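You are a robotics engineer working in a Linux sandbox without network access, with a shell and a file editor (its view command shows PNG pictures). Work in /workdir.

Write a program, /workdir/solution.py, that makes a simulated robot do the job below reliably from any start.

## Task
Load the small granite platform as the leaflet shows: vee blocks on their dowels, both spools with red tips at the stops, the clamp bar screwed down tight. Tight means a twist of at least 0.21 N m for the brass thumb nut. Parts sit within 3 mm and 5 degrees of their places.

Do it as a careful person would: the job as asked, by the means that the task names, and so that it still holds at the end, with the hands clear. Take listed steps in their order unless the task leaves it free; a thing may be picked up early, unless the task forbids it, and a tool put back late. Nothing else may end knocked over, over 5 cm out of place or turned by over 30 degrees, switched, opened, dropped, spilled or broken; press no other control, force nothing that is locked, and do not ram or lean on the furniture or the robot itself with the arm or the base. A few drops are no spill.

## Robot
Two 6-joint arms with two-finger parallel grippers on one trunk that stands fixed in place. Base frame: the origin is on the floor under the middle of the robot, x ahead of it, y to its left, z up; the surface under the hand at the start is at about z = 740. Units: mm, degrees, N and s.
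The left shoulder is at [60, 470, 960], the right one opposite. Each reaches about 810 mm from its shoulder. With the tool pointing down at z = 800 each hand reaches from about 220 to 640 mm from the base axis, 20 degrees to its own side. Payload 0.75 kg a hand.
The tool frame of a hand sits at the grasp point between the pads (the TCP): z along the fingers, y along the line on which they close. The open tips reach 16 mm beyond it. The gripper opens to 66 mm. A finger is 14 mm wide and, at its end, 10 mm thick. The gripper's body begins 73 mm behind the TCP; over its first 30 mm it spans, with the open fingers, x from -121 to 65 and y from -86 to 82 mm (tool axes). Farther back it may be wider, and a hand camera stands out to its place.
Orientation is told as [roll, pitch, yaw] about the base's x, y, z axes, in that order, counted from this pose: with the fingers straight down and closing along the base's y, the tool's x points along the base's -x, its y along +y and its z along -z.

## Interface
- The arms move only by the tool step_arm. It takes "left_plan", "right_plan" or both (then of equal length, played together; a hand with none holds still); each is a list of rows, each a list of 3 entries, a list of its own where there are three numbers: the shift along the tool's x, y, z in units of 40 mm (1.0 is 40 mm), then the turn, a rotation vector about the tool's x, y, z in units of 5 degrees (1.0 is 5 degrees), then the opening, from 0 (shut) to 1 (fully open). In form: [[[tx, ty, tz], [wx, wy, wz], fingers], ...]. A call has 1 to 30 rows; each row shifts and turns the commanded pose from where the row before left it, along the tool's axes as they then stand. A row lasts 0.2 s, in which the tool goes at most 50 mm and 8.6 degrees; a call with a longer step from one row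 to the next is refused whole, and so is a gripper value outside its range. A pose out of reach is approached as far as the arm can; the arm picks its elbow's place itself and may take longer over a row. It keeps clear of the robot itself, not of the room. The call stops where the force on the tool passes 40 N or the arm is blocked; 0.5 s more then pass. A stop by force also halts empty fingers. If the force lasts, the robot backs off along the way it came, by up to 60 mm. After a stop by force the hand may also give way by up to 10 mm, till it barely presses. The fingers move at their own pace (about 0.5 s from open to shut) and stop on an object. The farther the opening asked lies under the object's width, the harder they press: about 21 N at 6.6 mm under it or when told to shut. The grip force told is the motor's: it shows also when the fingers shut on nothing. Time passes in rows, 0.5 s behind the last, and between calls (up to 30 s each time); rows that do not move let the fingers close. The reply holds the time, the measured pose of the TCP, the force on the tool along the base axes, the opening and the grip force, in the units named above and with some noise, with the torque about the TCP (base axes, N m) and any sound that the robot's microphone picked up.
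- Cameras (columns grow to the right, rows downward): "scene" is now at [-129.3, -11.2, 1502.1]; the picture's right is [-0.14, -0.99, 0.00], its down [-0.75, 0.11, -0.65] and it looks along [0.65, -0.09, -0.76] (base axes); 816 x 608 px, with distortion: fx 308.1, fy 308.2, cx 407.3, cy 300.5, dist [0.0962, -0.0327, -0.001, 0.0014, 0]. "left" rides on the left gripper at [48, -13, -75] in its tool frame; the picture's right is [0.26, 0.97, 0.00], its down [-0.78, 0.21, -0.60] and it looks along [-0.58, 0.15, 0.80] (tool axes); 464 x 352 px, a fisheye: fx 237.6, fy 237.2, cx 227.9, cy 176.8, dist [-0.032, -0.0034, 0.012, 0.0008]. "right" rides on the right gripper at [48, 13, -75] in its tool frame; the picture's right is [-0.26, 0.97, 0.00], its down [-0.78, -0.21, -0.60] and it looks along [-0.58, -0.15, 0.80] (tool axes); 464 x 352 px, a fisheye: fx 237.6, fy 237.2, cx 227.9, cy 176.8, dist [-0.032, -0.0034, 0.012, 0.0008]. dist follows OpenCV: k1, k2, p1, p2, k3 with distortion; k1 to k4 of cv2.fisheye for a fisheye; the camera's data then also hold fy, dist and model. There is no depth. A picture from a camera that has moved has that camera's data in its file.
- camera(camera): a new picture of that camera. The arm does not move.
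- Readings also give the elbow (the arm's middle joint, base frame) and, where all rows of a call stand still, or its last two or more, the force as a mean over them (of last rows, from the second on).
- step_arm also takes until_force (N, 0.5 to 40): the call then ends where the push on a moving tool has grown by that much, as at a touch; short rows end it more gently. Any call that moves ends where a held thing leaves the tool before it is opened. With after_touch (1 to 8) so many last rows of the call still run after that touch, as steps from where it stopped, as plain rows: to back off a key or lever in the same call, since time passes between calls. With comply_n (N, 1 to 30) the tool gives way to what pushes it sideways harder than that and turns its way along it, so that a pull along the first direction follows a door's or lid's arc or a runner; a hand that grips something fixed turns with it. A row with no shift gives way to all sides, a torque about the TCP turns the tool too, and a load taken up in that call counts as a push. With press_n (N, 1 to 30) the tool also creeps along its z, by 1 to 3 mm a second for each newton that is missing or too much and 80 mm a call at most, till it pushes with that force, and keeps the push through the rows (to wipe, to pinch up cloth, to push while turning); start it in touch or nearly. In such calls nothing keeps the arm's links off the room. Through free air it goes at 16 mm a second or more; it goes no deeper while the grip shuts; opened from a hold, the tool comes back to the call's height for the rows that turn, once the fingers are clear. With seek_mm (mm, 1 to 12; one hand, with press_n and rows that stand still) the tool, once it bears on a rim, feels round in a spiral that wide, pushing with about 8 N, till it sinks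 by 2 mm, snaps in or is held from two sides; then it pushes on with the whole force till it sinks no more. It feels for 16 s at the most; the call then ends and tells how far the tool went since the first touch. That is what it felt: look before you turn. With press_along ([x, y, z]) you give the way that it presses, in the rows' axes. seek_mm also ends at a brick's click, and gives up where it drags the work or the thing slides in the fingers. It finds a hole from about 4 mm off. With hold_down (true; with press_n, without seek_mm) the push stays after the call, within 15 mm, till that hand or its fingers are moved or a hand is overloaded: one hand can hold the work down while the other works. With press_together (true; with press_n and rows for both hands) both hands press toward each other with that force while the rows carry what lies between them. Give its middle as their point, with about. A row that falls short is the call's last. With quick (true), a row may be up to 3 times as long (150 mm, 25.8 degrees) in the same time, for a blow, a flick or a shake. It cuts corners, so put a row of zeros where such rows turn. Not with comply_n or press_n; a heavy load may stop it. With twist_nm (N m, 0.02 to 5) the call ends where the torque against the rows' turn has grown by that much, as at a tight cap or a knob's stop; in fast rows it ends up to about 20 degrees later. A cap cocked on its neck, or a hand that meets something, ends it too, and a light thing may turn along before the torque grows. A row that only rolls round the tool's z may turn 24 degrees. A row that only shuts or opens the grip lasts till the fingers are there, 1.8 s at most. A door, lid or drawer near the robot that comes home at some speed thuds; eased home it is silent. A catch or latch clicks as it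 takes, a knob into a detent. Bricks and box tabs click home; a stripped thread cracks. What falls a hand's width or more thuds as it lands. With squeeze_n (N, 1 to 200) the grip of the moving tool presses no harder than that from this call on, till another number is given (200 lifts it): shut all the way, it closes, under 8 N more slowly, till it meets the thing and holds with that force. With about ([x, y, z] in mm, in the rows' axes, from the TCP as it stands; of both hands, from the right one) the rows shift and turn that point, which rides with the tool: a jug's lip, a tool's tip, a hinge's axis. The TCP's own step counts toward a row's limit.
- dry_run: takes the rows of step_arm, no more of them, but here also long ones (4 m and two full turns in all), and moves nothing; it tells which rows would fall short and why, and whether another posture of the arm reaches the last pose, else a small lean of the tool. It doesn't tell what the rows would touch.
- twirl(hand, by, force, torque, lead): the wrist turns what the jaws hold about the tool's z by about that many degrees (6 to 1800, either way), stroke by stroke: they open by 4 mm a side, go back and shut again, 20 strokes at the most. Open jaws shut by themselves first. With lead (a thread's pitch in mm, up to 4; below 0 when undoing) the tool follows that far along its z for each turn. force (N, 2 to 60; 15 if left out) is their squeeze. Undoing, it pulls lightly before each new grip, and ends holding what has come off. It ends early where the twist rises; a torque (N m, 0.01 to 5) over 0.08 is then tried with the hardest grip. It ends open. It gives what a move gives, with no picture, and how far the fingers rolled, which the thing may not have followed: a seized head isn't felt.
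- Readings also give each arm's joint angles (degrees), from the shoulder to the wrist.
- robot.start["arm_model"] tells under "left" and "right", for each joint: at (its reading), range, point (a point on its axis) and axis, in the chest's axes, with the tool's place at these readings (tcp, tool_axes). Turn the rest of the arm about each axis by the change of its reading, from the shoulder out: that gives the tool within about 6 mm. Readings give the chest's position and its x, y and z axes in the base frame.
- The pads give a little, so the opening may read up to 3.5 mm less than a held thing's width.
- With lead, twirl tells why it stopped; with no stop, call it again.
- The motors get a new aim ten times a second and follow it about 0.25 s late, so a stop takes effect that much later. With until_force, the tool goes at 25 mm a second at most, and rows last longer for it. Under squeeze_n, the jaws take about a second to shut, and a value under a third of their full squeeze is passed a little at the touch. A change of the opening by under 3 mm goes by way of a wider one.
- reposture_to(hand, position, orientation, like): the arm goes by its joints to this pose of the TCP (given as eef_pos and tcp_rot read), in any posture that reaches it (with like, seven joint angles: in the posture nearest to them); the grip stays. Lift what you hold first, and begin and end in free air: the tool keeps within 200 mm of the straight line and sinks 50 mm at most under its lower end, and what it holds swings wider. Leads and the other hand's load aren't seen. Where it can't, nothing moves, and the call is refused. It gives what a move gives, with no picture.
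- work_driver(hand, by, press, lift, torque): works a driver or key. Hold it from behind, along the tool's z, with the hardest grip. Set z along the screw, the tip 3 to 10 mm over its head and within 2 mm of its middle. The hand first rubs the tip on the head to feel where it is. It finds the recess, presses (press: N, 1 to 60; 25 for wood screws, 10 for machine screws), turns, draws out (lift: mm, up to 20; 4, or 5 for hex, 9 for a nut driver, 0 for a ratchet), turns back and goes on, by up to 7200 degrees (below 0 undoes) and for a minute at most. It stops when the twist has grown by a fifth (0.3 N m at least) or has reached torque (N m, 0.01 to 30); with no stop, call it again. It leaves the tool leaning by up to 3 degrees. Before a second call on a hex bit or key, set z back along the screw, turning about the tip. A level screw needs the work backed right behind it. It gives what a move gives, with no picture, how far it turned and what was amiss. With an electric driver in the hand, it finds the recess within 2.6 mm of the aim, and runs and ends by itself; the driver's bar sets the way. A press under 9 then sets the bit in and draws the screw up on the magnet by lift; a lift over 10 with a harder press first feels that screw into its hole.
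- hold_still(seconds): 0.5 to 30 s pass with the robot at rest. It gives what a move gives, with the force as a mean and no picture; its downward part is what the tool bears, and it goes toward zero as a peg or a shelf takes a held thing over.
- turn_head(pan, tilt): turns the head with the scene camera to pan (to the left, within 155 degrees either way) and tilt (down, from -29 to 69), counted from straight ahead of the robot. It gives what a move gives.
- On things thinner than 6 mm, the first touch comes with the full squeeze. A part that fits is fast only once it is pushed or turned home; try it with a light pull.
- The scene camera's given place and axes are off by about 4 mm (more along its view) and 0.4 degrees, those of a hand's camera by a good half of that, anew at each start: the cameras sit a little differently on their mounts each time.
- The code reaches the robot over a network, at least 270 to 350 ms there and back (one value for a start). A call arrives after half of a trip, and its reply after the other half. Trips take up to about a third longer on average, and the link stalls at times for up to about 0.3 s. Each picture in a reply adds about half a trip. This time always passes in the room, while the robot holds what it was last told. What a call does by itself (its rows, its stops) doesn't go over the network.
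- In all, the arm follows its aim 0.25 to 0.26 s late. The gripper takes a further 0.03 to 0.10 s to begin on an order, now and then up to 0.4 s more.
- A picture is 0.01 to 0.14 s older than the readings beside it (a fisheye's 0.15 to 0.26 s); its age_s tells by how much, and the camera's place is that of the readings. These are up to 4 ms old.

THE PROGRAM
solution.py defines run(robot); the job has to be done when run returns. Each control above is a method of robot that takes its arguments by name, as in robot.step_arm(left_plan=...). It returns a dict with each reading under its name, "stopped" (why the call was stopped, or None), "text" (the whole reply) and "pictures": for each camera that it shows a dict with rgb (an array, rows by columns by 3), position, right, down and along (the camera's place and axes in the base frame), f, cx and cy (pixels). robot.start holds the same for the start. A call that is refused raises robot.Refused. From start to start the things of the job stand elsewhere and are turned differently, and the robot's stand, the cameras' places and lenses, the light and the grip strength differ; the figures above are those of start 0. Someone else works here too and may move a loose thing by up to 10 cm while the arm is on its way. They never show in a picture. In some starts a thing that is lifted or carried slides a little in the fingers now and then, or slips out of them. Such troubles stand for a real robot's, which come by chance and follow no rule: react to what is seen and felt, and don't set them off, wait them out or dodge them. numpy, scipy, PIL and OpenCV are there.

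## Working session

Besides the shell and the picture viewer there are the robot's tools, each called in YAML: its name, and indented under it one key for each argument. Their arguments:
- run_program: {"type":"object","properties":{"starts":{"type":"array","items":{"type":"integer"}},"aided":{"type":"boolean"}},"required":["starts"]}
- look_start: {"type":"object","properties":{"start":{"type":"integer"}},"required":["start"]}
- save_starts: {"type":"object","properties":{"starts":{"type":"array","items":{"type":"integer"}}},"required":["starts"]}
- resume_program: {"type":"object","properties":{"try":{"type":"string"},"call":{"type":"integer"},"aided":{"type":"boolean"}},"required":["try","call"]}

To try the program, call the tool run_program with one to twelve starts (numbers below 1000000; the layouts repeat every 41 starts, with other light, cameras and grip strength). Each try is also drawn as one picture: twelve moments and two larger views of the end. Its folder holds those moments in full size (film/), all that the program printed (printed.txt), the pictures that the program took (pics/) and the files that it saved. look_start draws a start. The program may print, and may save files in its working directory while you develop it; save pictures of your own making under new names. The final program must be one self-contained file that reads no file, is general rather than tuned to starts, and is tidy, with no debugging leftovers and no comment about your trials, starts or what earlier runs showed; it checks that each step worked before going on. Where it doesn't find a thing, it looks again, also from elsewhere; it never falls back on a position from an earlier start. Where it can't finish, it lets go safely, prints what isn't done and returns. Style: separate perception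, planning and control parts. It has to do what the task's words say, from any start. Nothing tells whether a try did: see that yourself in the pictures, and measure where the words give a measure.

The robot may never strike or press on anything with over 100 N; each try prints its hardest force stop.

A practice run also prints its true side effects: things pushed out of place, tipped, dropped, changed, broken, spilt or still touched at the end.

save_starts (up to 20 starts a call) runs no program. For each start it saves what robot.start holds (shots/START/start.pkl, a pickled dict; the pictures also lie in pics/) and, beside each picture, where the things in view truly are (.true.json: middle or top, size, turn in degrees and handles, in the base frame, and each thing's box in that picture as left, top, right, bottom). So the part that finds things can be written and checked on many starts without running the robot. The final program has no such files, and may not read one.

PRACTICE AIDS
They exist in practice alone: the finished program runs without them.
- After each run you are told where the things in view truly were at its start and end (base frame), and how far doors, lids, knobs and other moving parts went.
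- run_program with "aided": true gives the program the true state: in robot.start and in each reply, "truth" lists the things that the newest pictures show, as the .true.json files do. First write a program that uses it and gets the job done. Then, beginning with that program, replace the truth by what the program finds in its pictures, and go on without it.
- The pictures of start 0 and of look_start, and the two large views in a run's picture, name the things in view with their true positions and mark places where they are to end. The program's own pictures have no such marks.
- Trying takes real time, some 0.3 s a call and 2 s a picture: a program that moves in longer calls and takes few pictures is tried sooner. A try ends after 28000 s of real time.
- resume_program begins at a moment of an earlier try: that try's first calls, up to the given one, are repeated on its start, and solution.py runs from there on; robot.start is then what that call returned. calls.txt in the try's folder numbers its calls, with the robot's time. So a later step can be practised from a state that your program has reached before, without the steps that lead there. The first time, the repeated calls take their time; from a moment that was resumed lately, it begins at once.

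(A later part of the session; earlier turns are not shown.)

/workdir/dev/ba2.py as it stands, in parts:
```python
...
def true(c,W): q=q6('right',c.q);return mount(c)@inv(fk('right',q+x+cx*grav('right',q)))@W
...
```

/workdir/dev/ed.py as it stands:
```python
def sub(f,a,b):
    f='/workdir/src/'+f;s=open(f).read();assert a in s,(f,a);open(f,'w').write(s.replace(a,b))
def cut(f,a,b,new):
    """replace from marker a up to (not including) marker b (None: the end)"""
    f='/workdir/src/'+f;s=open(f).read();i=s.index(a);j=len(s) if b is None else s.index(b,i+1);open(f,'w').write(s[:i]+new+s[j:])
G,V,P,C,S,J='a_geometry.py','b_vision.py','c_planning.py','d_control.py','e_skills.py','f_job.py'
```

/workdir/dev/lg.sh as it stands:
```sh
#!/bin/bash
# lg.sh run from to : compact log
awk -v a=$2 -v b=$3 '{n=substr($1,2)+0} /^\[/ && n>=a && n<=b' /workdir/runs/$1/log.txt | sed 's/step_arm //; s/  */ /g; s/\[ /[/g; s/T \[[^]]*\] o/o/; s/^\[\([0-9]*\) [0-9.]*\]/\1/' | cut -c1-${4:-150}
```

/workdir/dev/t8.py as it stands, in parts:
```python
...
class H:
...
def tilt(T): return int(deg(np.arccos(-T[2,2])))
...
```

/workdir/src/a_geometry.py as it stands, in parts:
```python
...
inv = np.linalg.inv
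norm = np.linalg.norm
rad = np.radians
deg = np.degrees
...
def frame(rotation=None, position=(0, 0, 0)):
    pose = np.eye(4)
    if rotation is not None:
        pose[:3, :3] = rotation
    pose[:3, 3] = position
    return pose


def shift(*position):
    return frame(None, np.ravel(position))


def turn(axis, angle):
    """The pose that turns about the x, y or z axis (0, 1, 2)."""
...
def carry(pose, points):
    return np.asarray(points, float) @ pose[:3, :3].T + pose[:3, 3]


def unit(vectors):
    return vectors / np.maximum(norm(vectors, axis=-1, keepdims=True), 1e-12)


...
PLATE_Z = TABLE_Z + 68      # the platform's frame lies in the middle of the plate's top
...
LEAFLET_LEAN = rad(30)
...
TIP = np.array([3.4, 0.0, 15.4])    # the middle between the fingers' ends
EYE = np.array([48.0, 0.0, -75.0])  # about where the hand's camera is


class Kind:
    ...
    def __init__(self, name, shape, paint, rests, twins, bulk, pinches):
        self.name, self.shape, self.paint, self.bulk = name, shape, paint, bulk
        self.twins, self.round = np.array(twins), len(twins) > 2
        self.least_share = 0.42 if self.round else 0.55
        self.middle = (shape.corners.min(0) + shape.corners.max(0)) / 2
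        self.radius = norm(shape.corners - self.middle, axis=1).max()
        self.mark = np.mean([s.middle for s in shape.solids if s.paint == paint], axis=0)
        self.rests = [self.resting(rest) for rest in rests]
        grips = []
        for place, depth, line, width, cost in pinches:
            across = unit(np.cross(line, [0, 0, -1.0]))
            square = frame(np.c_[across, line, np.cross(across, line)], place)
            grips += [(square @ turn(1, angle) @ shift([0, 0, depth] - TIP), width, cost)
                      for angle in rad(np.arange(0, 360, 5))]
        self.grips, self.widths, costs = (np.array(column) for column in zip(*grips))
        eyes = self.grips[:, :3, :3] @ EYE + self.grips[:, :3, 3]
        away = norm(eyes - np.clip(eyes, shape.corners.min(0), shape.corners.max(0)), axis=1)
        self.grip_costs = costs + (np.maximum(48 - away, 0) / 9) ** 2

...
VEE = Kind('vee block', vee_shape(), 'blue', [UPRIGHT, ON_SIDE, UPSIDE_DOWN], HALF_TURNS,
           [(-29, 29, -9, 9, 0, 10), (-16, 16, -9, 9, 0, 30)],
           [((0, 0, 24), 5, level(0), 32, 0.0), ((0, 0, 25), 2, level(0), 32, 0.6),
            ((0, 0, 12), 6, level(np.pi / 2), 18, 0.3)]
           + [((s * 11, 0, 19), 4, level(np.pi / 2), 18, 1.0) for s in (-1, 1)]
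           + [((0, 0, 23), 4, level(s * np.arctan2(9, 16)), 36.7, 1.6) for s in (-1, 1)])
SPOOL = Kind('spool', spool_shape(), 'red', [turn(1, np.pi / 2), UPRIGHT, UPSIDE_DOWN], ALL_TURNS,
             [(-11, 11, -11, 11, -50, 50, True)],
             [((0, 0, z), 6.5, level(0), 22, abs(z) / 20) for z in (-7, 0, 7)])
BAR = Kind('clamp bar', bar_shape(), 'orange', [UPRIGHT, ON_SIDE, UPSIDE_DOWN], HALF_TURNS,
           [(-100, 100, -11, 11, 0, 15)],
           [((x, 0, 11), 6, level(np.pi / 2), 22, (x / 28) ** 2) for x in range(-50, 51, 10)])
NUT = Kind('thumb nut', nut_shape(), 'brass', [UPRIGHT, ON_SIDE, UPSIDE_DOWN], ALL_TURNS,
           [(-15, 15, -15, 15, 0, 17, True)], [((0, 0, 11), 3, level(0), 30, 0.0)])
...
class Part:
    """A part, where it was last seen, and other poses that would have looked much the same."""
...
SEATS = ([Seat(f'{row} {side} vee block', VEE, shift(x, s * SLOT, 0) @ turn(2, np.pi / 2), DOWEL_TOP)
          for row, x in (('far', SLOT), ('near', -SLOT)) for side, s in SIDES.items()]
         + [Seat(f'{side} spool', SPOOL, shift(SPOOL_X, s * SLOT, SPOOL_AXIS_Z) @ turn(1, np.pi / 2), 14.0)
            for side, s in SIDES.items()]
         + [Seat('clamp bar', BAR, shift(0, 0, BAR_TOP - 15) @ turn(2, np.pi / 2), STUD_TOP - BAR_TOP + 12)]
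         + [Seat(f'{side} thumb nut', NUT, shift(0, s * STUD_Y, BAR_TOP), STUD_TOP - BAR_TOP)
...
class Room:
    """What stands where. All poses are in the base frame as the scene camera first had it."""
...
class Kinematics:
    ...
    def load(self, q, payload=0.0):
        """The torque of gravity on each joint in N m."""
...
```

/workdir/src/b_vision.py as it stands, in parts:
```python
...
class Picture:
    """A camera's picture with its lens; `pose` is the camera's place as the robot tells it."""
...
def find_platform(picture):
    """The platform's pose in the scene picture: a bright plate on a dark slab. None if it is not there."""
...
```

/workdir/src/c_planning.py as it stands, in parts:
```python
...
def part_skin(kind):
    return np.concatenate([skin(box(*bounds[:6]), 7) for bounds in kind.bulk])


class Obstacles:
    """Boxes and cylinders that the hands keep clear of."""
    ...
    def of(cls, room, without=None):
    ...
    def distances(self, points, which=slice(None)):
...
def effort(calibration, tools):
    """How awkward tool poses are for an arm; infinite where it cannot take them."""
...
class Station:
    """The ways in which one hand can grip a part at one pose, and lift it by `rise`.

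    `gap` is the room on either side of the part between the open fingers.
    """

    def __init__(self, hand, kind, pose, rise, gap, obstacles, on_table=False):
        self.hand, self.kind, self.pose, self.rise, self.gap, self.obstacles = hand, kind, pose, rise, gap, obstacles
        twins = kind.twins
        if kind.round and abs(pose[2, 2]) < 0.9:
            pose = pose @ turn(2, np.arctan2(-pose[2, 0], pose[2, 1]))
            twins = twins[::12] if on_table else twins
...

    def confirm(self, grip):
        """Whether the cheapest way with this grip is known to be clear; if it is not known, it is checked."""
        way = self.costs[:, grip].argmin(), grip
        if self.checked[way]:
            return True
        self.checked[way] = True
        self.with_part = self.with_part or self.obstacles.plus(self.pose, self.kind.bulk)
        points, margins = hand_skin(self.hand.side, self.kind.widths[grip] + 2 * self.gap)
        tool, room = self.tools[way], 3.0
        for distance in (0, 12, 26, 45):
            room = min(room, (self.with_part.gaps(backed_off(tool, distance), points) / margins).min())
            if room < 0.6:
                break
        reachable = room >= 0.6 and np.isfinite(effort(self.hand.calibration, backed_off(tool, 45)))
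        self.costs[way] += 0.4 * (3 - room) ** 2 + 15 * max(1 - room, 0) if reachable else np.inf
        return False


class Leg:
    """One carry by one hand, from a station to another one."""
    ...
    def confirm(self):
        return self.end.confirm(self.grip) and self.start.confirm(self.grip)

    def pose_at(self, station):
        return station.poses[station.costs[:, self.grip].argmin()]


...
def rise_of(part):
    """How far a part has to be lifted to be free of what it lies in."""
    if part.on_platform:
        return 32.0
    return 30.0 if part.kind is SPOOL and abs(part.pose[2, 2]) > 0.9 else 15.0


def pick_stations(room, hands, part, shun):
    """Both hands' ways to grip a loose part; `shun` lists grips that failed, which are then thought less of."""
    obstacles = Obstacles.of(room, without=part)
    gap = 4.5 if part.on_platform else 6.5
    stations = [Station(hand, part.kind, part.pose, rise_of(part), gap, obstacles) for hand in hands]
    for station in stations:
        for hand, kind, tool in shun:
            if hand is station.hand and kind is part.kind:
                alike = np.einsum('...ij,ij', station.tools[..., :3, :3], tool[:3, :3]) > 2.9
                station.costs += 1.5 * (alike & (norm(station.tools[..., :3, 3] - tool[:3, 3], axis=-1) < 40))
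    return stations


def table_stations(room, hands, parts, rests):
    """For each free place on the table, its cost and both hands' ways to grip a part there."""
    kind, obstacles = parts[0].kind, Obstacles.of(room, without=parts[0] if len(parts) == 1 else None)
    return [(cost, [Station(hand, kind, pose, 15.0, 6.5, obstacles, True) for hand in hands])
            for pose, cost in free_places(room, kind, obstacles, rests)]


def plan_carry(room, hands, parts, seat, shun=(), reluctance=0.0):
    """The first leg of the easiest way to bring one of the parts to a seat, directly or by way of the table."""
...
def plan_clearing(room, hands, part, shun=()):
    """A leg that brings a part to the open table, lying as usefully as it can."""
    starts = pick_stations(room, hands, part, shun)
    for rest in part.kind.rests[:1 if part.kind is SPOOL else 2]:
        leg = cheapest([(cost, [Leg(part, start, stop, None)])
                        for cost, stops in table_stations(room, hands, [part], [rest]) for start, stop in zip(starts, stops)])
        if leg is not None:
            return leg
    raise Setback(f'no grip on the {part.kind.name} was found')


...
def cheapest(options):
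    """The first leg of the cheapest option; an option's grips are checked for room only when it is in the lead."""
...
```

```bash
cd /workdir; cat dev/mont.py; python3 dev/mont.py 3 1.2 1 runs/022_start9/c0450_left.jpg runs/022_start8/c0054_right.jpg runs/022_start8/c0051_right.jpg; grep survey runs/022_start8/log.txt | head -1 | sed 's/\.0//g'; dev/lg.sh 022_start1 160 200 170
```

```text
import sys
from PIL import Image, ImageDraw
def mont(files,out,cols=3,scale=1.4,rot=True):
    ims=[Image.open(f).convert('RGB') for f in files]
    if rot: ims=[i.rotate(180) for i in ims]
    w,h=int(ims[0].width*scale),int(ims[0].height*scale)
    W=Image.new('RGB',(w*cols,h*((len(ims)+cols-1)//cols)))
    for k,i in enumerate(ims):
        i=i.resize((w,h),Image.LANCZOS); ImageDraw.Draw(i).text((3,3),files[k].split('/')[-1],fill=(255,255,0))
        W.paste(i,((k%cols)*w,(k//cols)*h))
    W.save(out)
if __name__=='__main__':
    mont(sys.argv[4:],'/workdir/pics/m.png',int(sys.argv[1]),float(sys.argv[2]),sys.argv[3]=='1')
[5 6.9] survey [('vee block', [453, 148, 755], 1), ('vee block', [472, 386, 755], 1), ('vee block', [344, 194, 755], 1), ('vee block', [635, 303, 755], 1), ('spool', [337, 60, 803], 1), ('spool', [340, -8, 803], 1), ('clamp bar', [366, -194, 748], 1), ('thumb nut', [455, -325, 749], 1), ('thumb nut', [427, -223, 749], 1)]
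160 held 31.3 moved [-0.4 -0. -0.3] [0.1 -0.6 0. ] F [7.6 -1.1 -7.1]
160 stock [1.5 -0.8 -0.1] [0.2 0.3 -0. ] [0. -0. 0.1 0.7 0.1 -0.7]
161 . left 10 [702.7 375.8 1049.4] F [0.4 0.9 -4.9] o 31.3 29.5 
161 stock [4.5 -1. -0. ] [-0.2 0.2 -0. ] [-0.1 0. 0.7 -1.6 -0.1 1.7]
162 . left 27 [547.5 2.9 973.5] F [-1.9 4.1 -0.4] o 31.3 30.0 
162 stock [2.3 1.5 -1.2] [0.3 0.2 -0.3] [-0. -1.2 2.5 0.2 -1. -1.2]
163 . left 6 [549.8 1.9 873.3] F [1. -3.1 1.3] o 31.3 29.2 
164 held 31.3 moved [0.1 0.1 0.2] [-0.3 0.4 -0. ] F [1. -3.1 1.3]
164 stock [-0.2 -0.5 -0.9] [0.1 0. 0.2] [-0.1 -0.1 0. -0.1 0. 0.3]
165 . left 2 [550.2 2.9 860.1] F [1.9 -1.7 0.8] o 31.3 29.6 
166 held 31.3 moved [-0.1 0. 0.1] [-0. 0.6 -0.2] F [1.9 -1.7 0.8]
166 line up [-0. 0.8 -0.4] [-0.1 0.6 0.3]
166 stock [0.3 0.9 0.6] [-0.2 0.2 0. ] [0.1 0. -0.1 -0.3 0.1 0.2]
167 . left 4 [550.1 3.7 854.5] F [0.1 0.4 0.9] o 31.3 29.2 
168 . left 17 [549.7 2.9 847.8] F [15.7 -19.3 -5.9] o 31.3 29.8 
169 held 31.3 moved [0. -0.1 0.1] [0.3 -1.2 -0.1] F [15.7 -19.3 -5.9]
169 seen [0.3 0.1 7. ] [-0.6 -0.7 -0.1] [15.7 -19.3 -5.9]
170 . left 17 [549.9 2.4 846. ] F [3.8 -4. -1.1] o 31.3 29.6 
171 . left 3 [550. 2.3 846. ] F [-8.1 12.1 -0.3] o 31.3 29.6 
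172 . left 1 [550. 2.3 846. ] F [-2.6 2.6 1. ] o 31.3 29.1 
173 . left 1 [550.3 2.4 846.2] F [-1. -0.2 1.1] o 39.3 0.0 
174 . left 6 [528. 2.7 887. ] F [7.5 -10.4 -3.3] o 39.3 0.1 
175 seat near left vee block 0.96 132 138 [0.2 -0.1 0.1] [-0.1 1.4 -0. ] [0.2 0.1 0.2] True
175 filled near left vee block
175 CHECKPOINT step
175 stock [-4.5 0.1 0.3] [0.2 -0.5 -0.6] [0.2 -0.1 -0.2 0.4 -0.2 -0.5]
176 . left 3 [527.1 1.6 941.4] F [-0.1 0.9 -4.3] o 66.2 0.0 
176 stock [-0.8 -0.8 -1.4] [0.1 -0.1 0.3] [-0.1 -0.1 -0.1 0. 0.1 0.4]
177 . left 10 [643.9 230.2 948.2] F [-1.4 0.7 -3.6] o 66.2 0.0 
177 stock [-2.9 0.5 -5.2] [-0.6 -0.5 0.2] [-0.1 -0.4 -0.3 0.7 0.2 -0.2]
178 . left 7 [643. 229.7 847.6] F [1.6 -1.1 2.1] o 66.2 0.1 
179 found vee block 0.99 108 [690.4 229.1 755. ] [-0. 0. 1. 739.3]
179 leg vee block left 2 325 None 7.1
179 stock [0.4 -0.5 -0.1] [0.1 0.5 0. ] [0. 0.2 -0.6 -0.2 0.8 0.2]
180 . left 4 [673.6 235.6 802.3] F [2.6 -1.7 3.5] o 66.2 0.0 
181 . left 1 [673.4 236.6 799.9] F [2.6 -1.6 1.9] o 30.9 0.0 
182 pick vee block 20 share 0.93 143 [-0. 0.1 -1.1] [-0.5 0.1 -0.1] [0.3 0.1 0.2]
182 stock [4.4 -0.4 4.1] [-0. 0.3 -0. ] [-0.1 0.4 0.2 0.1 -0.4 -0.1]
183 . left 3 [683.4 232.2 783.1] F [-11.2 3.1 2. ] o 30.9 0.0 
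184 pick vee block 0 share 0.95 166 [0. -0.1 -0.1] [0. -0.3 -0.1] [0.3 0.1 0.2]
184 stock [-1.6 -0.5 -0.9] [-0.1 -0.1 0.1] [-0.1 -0. -0.3 0.4 0.2 -0.4]
185 . left 3 [689.4 229.6 764.6] F [-11.2 4.7 3.9] o 30.9 0.0 
186 . left 3 [691.2 227.4 765.9] F [-11.3 3.3 3. ] o 17.6 30.3 
186 gripped 17.6 of 18.0 30.3
186 stock [-4.1 -1.1 -1. ] [0.4 -0.7 0.2] [0. 0. -0.4 -0.9 -0.1 1. ]
187 . left 3 [689.1 229.2 776.8] F [13.5 -4.4 -6.2] o 17.6 30.0 
188 held 17.6 moved [2.9 -0. -0.4] [0.5 0.6 0.8] F [13.5 -4.4 -6.2]
188 stock [4.5 1. 1.7] [-0.2 0.7 0.1] [0. 0.1 0.3 0.5 0.2 -0.3]
189 . left 5 [688.7 227.8 850.5] F [0.6 0.2 -5.2] o 17.6 30.7 
189 stock [0.7 -1. 1.6] [0. 0.1 -0.2] [-0.1 0.2 -0.2 0. 0. -0.3]
190 . left 15 [577. 345.5 850. ] F [9.7 -4.9 -4.9] o 17.6 29.5 
190 stock [1.4 2.2 0.2] [-0.1 0.6 0.1] [0.1 -0.3 0.6 -0.6 -0.3 0.3]
191 . left 4 [577.7 345.2 786.7] F [0.1 0.4 2.1] o 17.6 30.4 
192 held 17.6 moved [0.2 0.2 0. ] [-0.3 -0. -0.2] F [0.1 0.4 2.1]
192 stock [1.9 1.3 0.4] [-0.3 0.4 -0. ] [-0. 0. 0.1 -0.6 0.1 0.2]
193 . left 2 [577.9 347.4 771.3] F [-6.3 2.8 2.2] o 17.6 30.0 
193 stock [1.3 2.4 2.6] [-0.6 -0.1 0.2] [0. 0.3 0. -0. 0.3 0. ]
194 . left 1 [586.3 343. 778.2] F [3. -1.2 -4.4] o 17.6 30.0 
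194 SETBACK the left hand does not get to its place
195 . left 6 [588.7 341.2 810.5] F [-0.6 0.9 -6. ] o 17.6 29.4 
196 stock [-1.2 -3. -1.9] [0.4 -0.1 -0.5] [-0.1 0. -0.6 0. 0.1 -0.2]
197 . left 3 [590.8 340. 850.5] F [-0.2 0.8 -5.2] o 17.6 30.4 
197 stock [0.1 -2.3 0.7] [-0. -0.1 -0.1] [-0. 0.5 -0.9 -0. 0.3 0.1]
198 . left 24 [606.5 344.1 856. ] F [7. -0.7 -3.8] o 17.6 29.8 
198 stock [-0.7 -0.1 -1. ] [-0.2 0.3 0.5] [-0.1 -0.2 0. 0.5 -0.1 0. ]
199 . left 4 [605.8 343.3 793.1] F [1.7 -0.2 0.3] o 17.5 30.1 
200 held 17.5 moved [0.3 -0.3 -0.2] [0.7 0.3 0.3] F [1.7 -0.2 0.3]
200 stock [-1.1 -1.5 -0.9] [-0. 0.1 0.5] [-0.1 -0.4 0.4 0. -0.1 0.4]
```

View /workdir/pics/m.png

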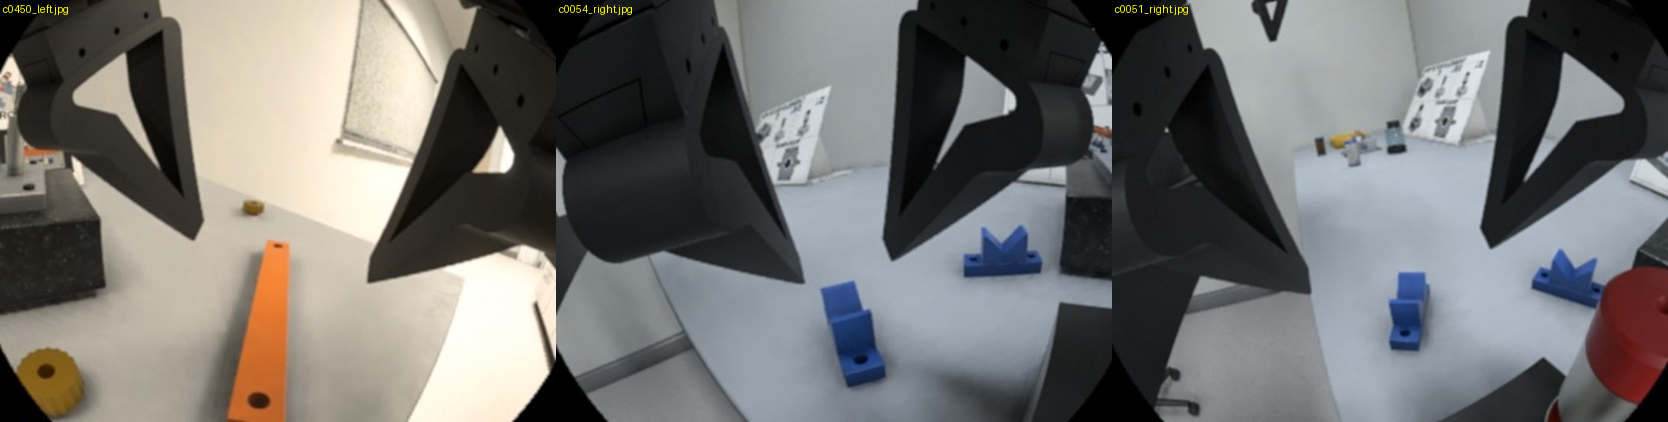

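```bash
cd /workdir; cat > dev/t28.py <<'E'
import json,numpy as np,cv2
def poly(t):
    r=cv2.boxPoints(((t['centre'][0],t['centre'][1]),(t['size'][0],t['size'][1]),t['yaw']))
    return np.concatenate([np.linspace(r[i],r[(i+1)%4],60) for i in range(4)])
exec(open('dev/lib.py').read())
for s in range(20):
    th={}
    for f in glob.glob(f'shots/{s}/pics/*.true.json'):
        for t in json.load(open(f))['things']: th[tuple(t['centre'])]=t
    th=[t for t in th.values() if 'tipped' not in t['name']]
    st=pickle.load(open(f'shots/{s}/start.pkl','rb'));W=find_platform(Picture(st['pictures']['scene']))
    pl=dict(name='slab',centre=W[:3,3],size=[180,300],yaw=deg(np.arctan2(W[1,0],W[0,0])))
    out=[]
    for t in th:
        d=[(norm(poly(t)[:,None]-poly(o)[None],axis=2).min(),o['name'].split()[-1]) for o in th+[pl] if o is not t]
        out.append('%s:%d/%d%s'%(t['name'].split()[-1],d[-1][0],min(d[:-1])[0],min(d[:-1])[1][0]))
    print(s,W[:2,3].round(),' '.join(sorted(out)))
E
python3 dev/t28.py
```

```text
0 [494. -37.] bar:51/68n block:1/31b block:184/136b block:43/103b block:75/31b nut:268/88b nut:31/68b pallet:9/52b
1 [594. -38.] bar:56/151n block:15/86p block:189/118b block:233/98b block:97/98b nut:0/23p nut:231/151b pallet:57/23n
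2 [539.  14.] bar:184/113n block:0/71p block:151/67b block:171/60b block:72/60b nut:111/57n nut:89/57n pallet:7/71b
3 [501. -36.] bar:104/60n block:108/65b block:23/41b block:55/41b block:66/58n leaflet:8/112b nut:25/43p nut:95/60b pallet:78/43n
4 [548.  11.] bar:69/68n block:162/188b block:217/103b block:43/43p block:53/91b nut:13/68b nut:130/115n pallet:42/43b
5 [496. -34.] bar:80/51n block:12/122b block:125/46b block:201/46b block:79/71p nut:3/96b nut:50/51b pallet:10/53n
6 [500.  15.] bar:31/82n block:119/27b block:142/73b block:178/27b block:222/29b nut:2/85b nut:203/82b pallet:38/53b
7 [535. 106.] bar:2/35p block:131/63b block:196/139b block:39/48b block:75/48b nut:155/145b nut:62/146b pallet:65/35b
8 [547. -44.] bar:80/31n block:137/63p block:15/77b block:172/135b block:267/135b nut:106/66b nut:23/31b pallet:82/45b
9 [596.  52.] bar:92/126n block:120/76b block:253/76b block:80/103b block:97/24p nut:211/126b nut:49/62p pallet:47/24b
10 [542.  99.] bar:128/59p block:101/45b block:175/79b block:38/23b block:42/23b nut:18/87b nut:56/119n pallet:48/59b
11 [505. -41.] bar:104/39n block:11/72b block:116/56b block:210/56b block:91/95p leaflet:5/127b nut:12/41p nut:218/39b pallet:84/41n
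12 [540. 114.] bar:73/53p block:0/46b block:114/61b block:62/93b block:79/39p nut:153/58n nut:87/58n pallet:65/39b
13 [546.  14.] bar:53/65n block:0/64b block:110/106b block:215/147b block:42/64b nut:6/48n nut:78/48n pallet:37/64n
14 [546. -33.] bar:116/54n block:186/56b block:197/56b block:26/108b block:75/35p nut:140/54b nut:40/73b pallet:40/35b
15 [497. -37.] bar:14/58l block:104/68b block:209/106b block:44/116l block:82/43p leaflet:10/58b nut:228/75b nut:97/113p pallet:42/43b
16 [550. 118.] bar:67/68p block:102/17p block:102/53b block:123/37b block:199/59b nut:165/37n nut:94/37n pallet:10/17b
17 [492.  13.] bar:108/69n block:0/43b block:145/97b block:165/97b block:57/42p leaflet:4/119n nut:108/47p nut:12/88b pallet:15/42b
18 [491.   8.] bar:75/60n block:124/85b block:246/108b block:58/85b block:68/26p nut:212/60b nut:22/89b pallet:26/26b
19 [498.  20.] bar:97/78p block:167/83b block:54/68b block:76/67p block:87/68b leaflet:18/106n nut:130/28p nut:69/98b pallet:27/28n
```

```bash
cd /workdir; cp -r src src_ctx5; cat > /tmp/e1.py <<'E'
exec(open('/workdir/dev/ed.py').read())
cut(G,"        grips = []\n        for place, depth","        eyes = self.grips","""        grips = []
        for place, depth, line, width, cost in pinches:
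            across = unit(np.cross(line, [0, 0, -1.0]))
            square = frame(np.c_[across, line, np.cross(across, line)], place)
            grips += [([square @ shift(0, 0, -4 * abs(lean)) @ turn(0, lean) @ turn(1, angle) @ shift([0, 0, depth] - TIP)
                        for lean in LEANS], width, cost) for angle in rad(np.arange(0, 360, 5))]
        leaning, self.widths, costs = (np.array(column) for column in zip(*grips))
        self.grips, self.leaning = leaning[:, 0], leaning.swapaxes(0, 1)
""")
sub(G,"""EYE = np.array([48.0, 0.0, -75.0])  # about where the hand's camera is
""","""EYE = np.array([48.0, 0.0, -75.0])  # about where the hand's camera is
LEANS = rad([0, -9, 9, -17, 17])    # fingers may lean away from a wall; the part squares up as they shut
""")
cut(P,"    `gap` is the room on either side","    def confirm(self, grip):","""    `gap` is the room on either side of the part between the open fingers; where it is `cramped`, they may lean.
    \"\"\"

    def __init__(self, hand, kind, pose, rise, gap, obstacles, on_table=False, cramped=False):
        self.hand, self.kind, self.pose, self.rise, self.gap, self.obstacles = hand, kind, pose, rise, gap, obstacles
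        twins, leans = kind.twins, len(LEANS) if cramped and not kind.round else 1
        if kind.round and abs(pose[2, 2]) < 0.9:
            pose = pose @ turn(2, np.arctan2(-pose[2, 0], pose[2, 1]))
            twins = twins[::12] if on_table else twins
        self.tools = np.concatenate([(pose @ twins)[:, None] @ grips for grips in kind.leaning[:leans]])
        self.costs = np.full(self.tools.shape[:2], np.inf)
        down = self.tools[..., 2, 2] < -0.3
        tools = self.tools[down]
        self.costs[down] = (effort(hand.calibration, tools) + effort(hand.calibration, shift(0, 0, rise) @ tools)) / 2
        self.costs += np.repeat(25 * LEANS[:leans] ** 2, len(twins))[:, None]
        self.checked = np.zeros(self.costs.shape, bool)
        self.with_part = None

""")
sub(P,"        return station.poses[station.costs[:, self.grip].argmin()]","        return station.tools[station.costs[:, self.grip].argmin(), self.grip] @ inv(self.part.kind.grips[self.grip])")
sub(P,"def pick_stations(room, hands, part, shun):","def pick_stations(room, hands, part, shun, cramped=False):")
sub(P,"""    gap = 4.5 if part.on_platform else 6.5
    stations = [Station(hand, part.kind, part.pose, rise_of(part), gap, obstacles) for hand in hands]""","""    gap = 4.0 if part.on_platform or cramped else 6.5
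    stations = [Station(hand, part.kind, part.pose, rise_of(part), gap, obstacles, cramped=cramped) for hand in hands]""")
sub(P,"""    starts = pick_stations(room, hands, part, shun)
    for rest in part.kind.rests[:1 if part.kind is SPOOL else 2]:
        leg = cheapest([(cost, [Leg(part, start, stop, None)])
                        for cost, stops in table_stations(room, hands, [part], [rest]) for start, stop in zip(starts, stops)])
""","""    picks = [(2.0 * cramped, pick_stations(room, hands, part, shun, cramped)) for cramped in (False, True)]
    for rest in part.kind.rests[:1 if part.kind is SPOOL else 2]:
        places = table_stations(room, hands, [part], [rest])
        leg = cheapest([(extra + cost, [Leg(part, start, stop, None)])
                        for cost, stops in places for extra, starts in picks for start, stop in zip(starts, stops)])
""")
E
python3 /tmp/e1.py; cat > dev/t29.py <<'E'
exec(open('dev/t8.py').read().split("if __name__")[0])
hands=[H('left'),H('right')]
rng=np.random.default_rng(int(sys.argv[2]));kind={'bar':BAR,'vee':VEE,'nut':NUT}[sys.argv[1]]
for n in range(int(sys.argv[3])):
    px,py=[(495,-40),(495,10),(545,10),(545,-40),(545,110),(595,-40),(595,53)][rng.integers(7)]
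    W=shift(px,py,PLATE_Z);room=Room(W,shift(px+130,py,740)@turn(1,LEAFLET_LEAN))
    ob=Obstacles.of(room);pts=part_skin(kind)
    while 1:
        yaw=rng.uniform(0,np.pi) if kind is not BAR else rng.choice([0,np.pi/2])+rng.normal()*.15
        T=shift(px+rng.uniform(-220,90),py+rng.uniform(-260,260),740)@turn(2,yaw)
        if (kind is VEE)!=(T[1,3]>py) and abs(T[1,3]-py)>100: continue
        g=ob.distances(carry(T,pts),slice(1,None)).min()
        if 3<g<25 and ob.distances(carry(T,pts),slice(1,2)).min()<25: break
    part=Part(kind,T);room.loose=[part];seat=[s for s in SEATS if s.kind is kind][0]
    t=time.time()
    try:
        leg=plan_carry(room,hands,[part],seat);A=leg.pose_at(leg.start)
        r='%s cost %.1f gap %.1f lean %d tilt %d %s'%(leg.hand.side,leg.total,leg.start.gap,deg(np.arccos(min(A[2,2],1))),tilt(A@kind.grips[leg.grip]),'SEAT' if leg.seat else '')
    except Setback as e: r='FAIL'
    print((px,py),(T[:2,3]-[px,py]).round(),int(deg(yaw)),'gap %d'%g,r,'%.1fs'%(time.time()-t),flush=True)
E
(timeout 500 python3 dev/t29.py bar 0 22 > /tmp/o1 &  timeout 500 python3 dev/t29.py vee 0 24 > /tmp/o2; wait); cat /tmp/o1; echo; cat /tmp/o2
```

```text
(595, -40) [-137.   20.] 98 gap 21 left cost 8.0 gap 6.5 lean 0 tilt 19  4.2s
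(595, -40) [-107. -219.] 89 gap 4 right cost 5.8 gap 6.5 lean 0 tilt 50 SEAT 2.2s
(595, -40) [-122. -165.] 104 gap 23 right cost 5.8 gap 6.5 lean 0 tilt 50 SEAT 2.1s
(495, 10) [ -38. -196.] 6 gap 24 right cost 1.2 gap 6.5 lean 0 tilt 29 SEAT 0.0s
(545, 10) [-110.   15.] 90 gap 7 FAIL 62.8s
(595, 53) [-197.   27.] -11 gap 6 left cost 5.8 gap 6.5 lean 0 tilt 45 SEAT 3.3s
(595, -40) [-140. -181.] 75 gap 13 right cost 5.8 gap 6.5 lean 0 tilt 50 SEAT 1.8s
(595, -40) [   4. -183.] 12 gap 3 right cost 6.0 gap 6.5 lean 0 tilt 50 SEAT 1.9s
(545, -40) [ -13. -257.] 76 gap 6 right cost 1.2 gap 6.5 lean 0 tilt 35 SEAT 0.0s
(545, 10) [-194.   82.] -20 gap 6 left cost 3.4 gap 6.5 lean 0 tilt 35 SEAT 3.2s
(595, 53) [-129.  -23.] 79 gap 9 right cost 8.4 gap 6.5 lean 0 tilt 19  9.0s
(545, 110) [-127.   67.] 89 gap 24 left cost 2.9 gap 4.0 lean 8 tilt 8  30.6s
(495, -40) [-115. -260.] 85 gap 12 right cost 0.3 gap 6.5 lean 0 tilt 19 SEAT 0.0s
(545, 110) [-105. -236.] 95 gap 12 right cost 1.8 gap 6.5 lean 0 tilt 0  2.0s
(545, -40) [-137. -226.] 80 gap 19 right cost 1.2 gap 6.5 lean 0 tilt 35 SEAT 0.0s
(495, 10) [ -33. -184.] 4 gap 15 right cost 4.1 gap 6.5 lean 0 tilt 29 SEAT 2.3s
(495, 10) [-194. -171.] 13 gap 5 right cost 1.9 gap 6.5 lean 0 tilt 24 SEAT 0.3s
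(595, -40) [-198.  -79.] -4 gap 7 right cost 6.7 gap 6.5 lean 0 tilt 45 SEAT 2.5s
(545, 110) [-111. -239.] 96 gap 19 right cost 1.8 gap 6.5 lean 0 tilt 0  1.8s
(495, 10) [  -4. -259.] 81 gap 7 right cost 0.9 gap 6.5 lean 0 tilt 29 SEAT 0.0s
(595, -40) [-138. -187.] 4 gap 18 right cost 6.3 gap 6.5 lean 0 tilt 50 SEAT 1.8s
(545, -40) [-134.  -49.] 104 gap 8 right cost 2.7 gap 6.5 lean 0 tilt 10  2.0s

(595, -40) [-124.   -7.] 94 gap 22 right cost 5.8 gap 6.5 lean 0 tilt 55 SEAT 1.4s
(545, 110) [-120.   49.] 102 gap 14 left cost 1.3 gap 6.5 lean 0 tilt 25 SEAT 0.2s
(545, -40) [-131.   45.] 22 gap 10 right cost 4.5 gap 6.5 lean 0 tilt 10  1.8s
(545, 10) [-89. 196.] 87 gap 16 left cost 5.1 gap 6.5 lean 0 tilt 45 SEAT 1.8s
(595, 53) [-72. 189.] 164 gap 22 left cost 5.1 gap 6.5 lean 0 tilt 59 SEAT 1.3s
(495, -40) [-129.  139.] 126 gap 14 right cost 2.4 gap 6.5 lean 0 tilt 30 SEAT 0.3s
(545, 110) [-134.  -72.] 52 gap 19 left cost 1.4 gap 6.5 lean 0 tilt 25 SEAT 0.1s
(545, -40) [-126.   24.] 61 gap 14 right cost 3.0 gap 6.5 lean 0 tilt 40 SEAT 1.2s
(595, 53) [-87. 178.] 177 gap 18 left cost 4.9 gap 6.5 lean 0 tilt 59 SEAT 1.7s
(545, 110) [ 21. 172.] 179 gap 12 left cost 1.3 gap 6.5 lean 0 tilt 25 SEAT 0.2s
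(545, 110) [-80. 196.] 145 gap 21 left cost 1.3 gap 6.5 lean 0 tilt 25 SEAT 0.2s
(495, 10) [-129.  -52.] 1 gap 9 left cost 3.0 gap 6.5 lean 0 tilt 14  2.4s
(545, 10) [-129.  -42.] 43 gap 11 right cost 5.1 gap 6.5 lean 0 tilt 50 SEAT 1.8s
(595, 53) [  9. 187.] 15 gap 20 left cost 5.0 gap 6.5 lean 0 tilt 59 SEAT 1.4s
(595, -40) [-87. 175.] 176 gap 14 left cost 6.5 gap 6.5 lean 0 tilt 4  1.1s
(595, 53) [-119.   37.] 68 gap 9 left cost 5.0 gap 6.5 lean 0 tilt 59 SEAT 1.4s
(545, -40) [-119.  185.] 138 gap 16 left cost 4.4 gap 6.5 lean 0 tilt 0  1.5s
(545, 110) [-60. 202.] 92 gap 22 left cost 1.3 gap 6.5 lean 0 tilt 25 SEAT 0.1s
(595, -40) [-30. 196.] 93 gap 16 left cost 6.7 gap 6.5 lean 0 tilt 10  1.4s
(545, 10) [-128.    6.] 19 gap 7 left cost 5.3 gap 6.5 lean 0 tilt 29 SEAT 1.4s
(545, 110) [-114.  169.] 60 gap 21 left cost 1.8 gap 6.5 lean 0 tilt 14 SEAT 0.2s
(545, -40) [-131.  139.] 136 gap 14 right cost 4.2 gap 6.5 lean 0 tilt 40 SEAT 1.6s
(545, -40) [-97. 190.] 149 gap 17 left cost 4.4 gap 6.5 lean 0 tilt 0  1.5s
(495, -40) [-131.   11.] 151 gap 11 right cost 3.6 gap 6.5 lean 0 tilt 14  2.5s
```

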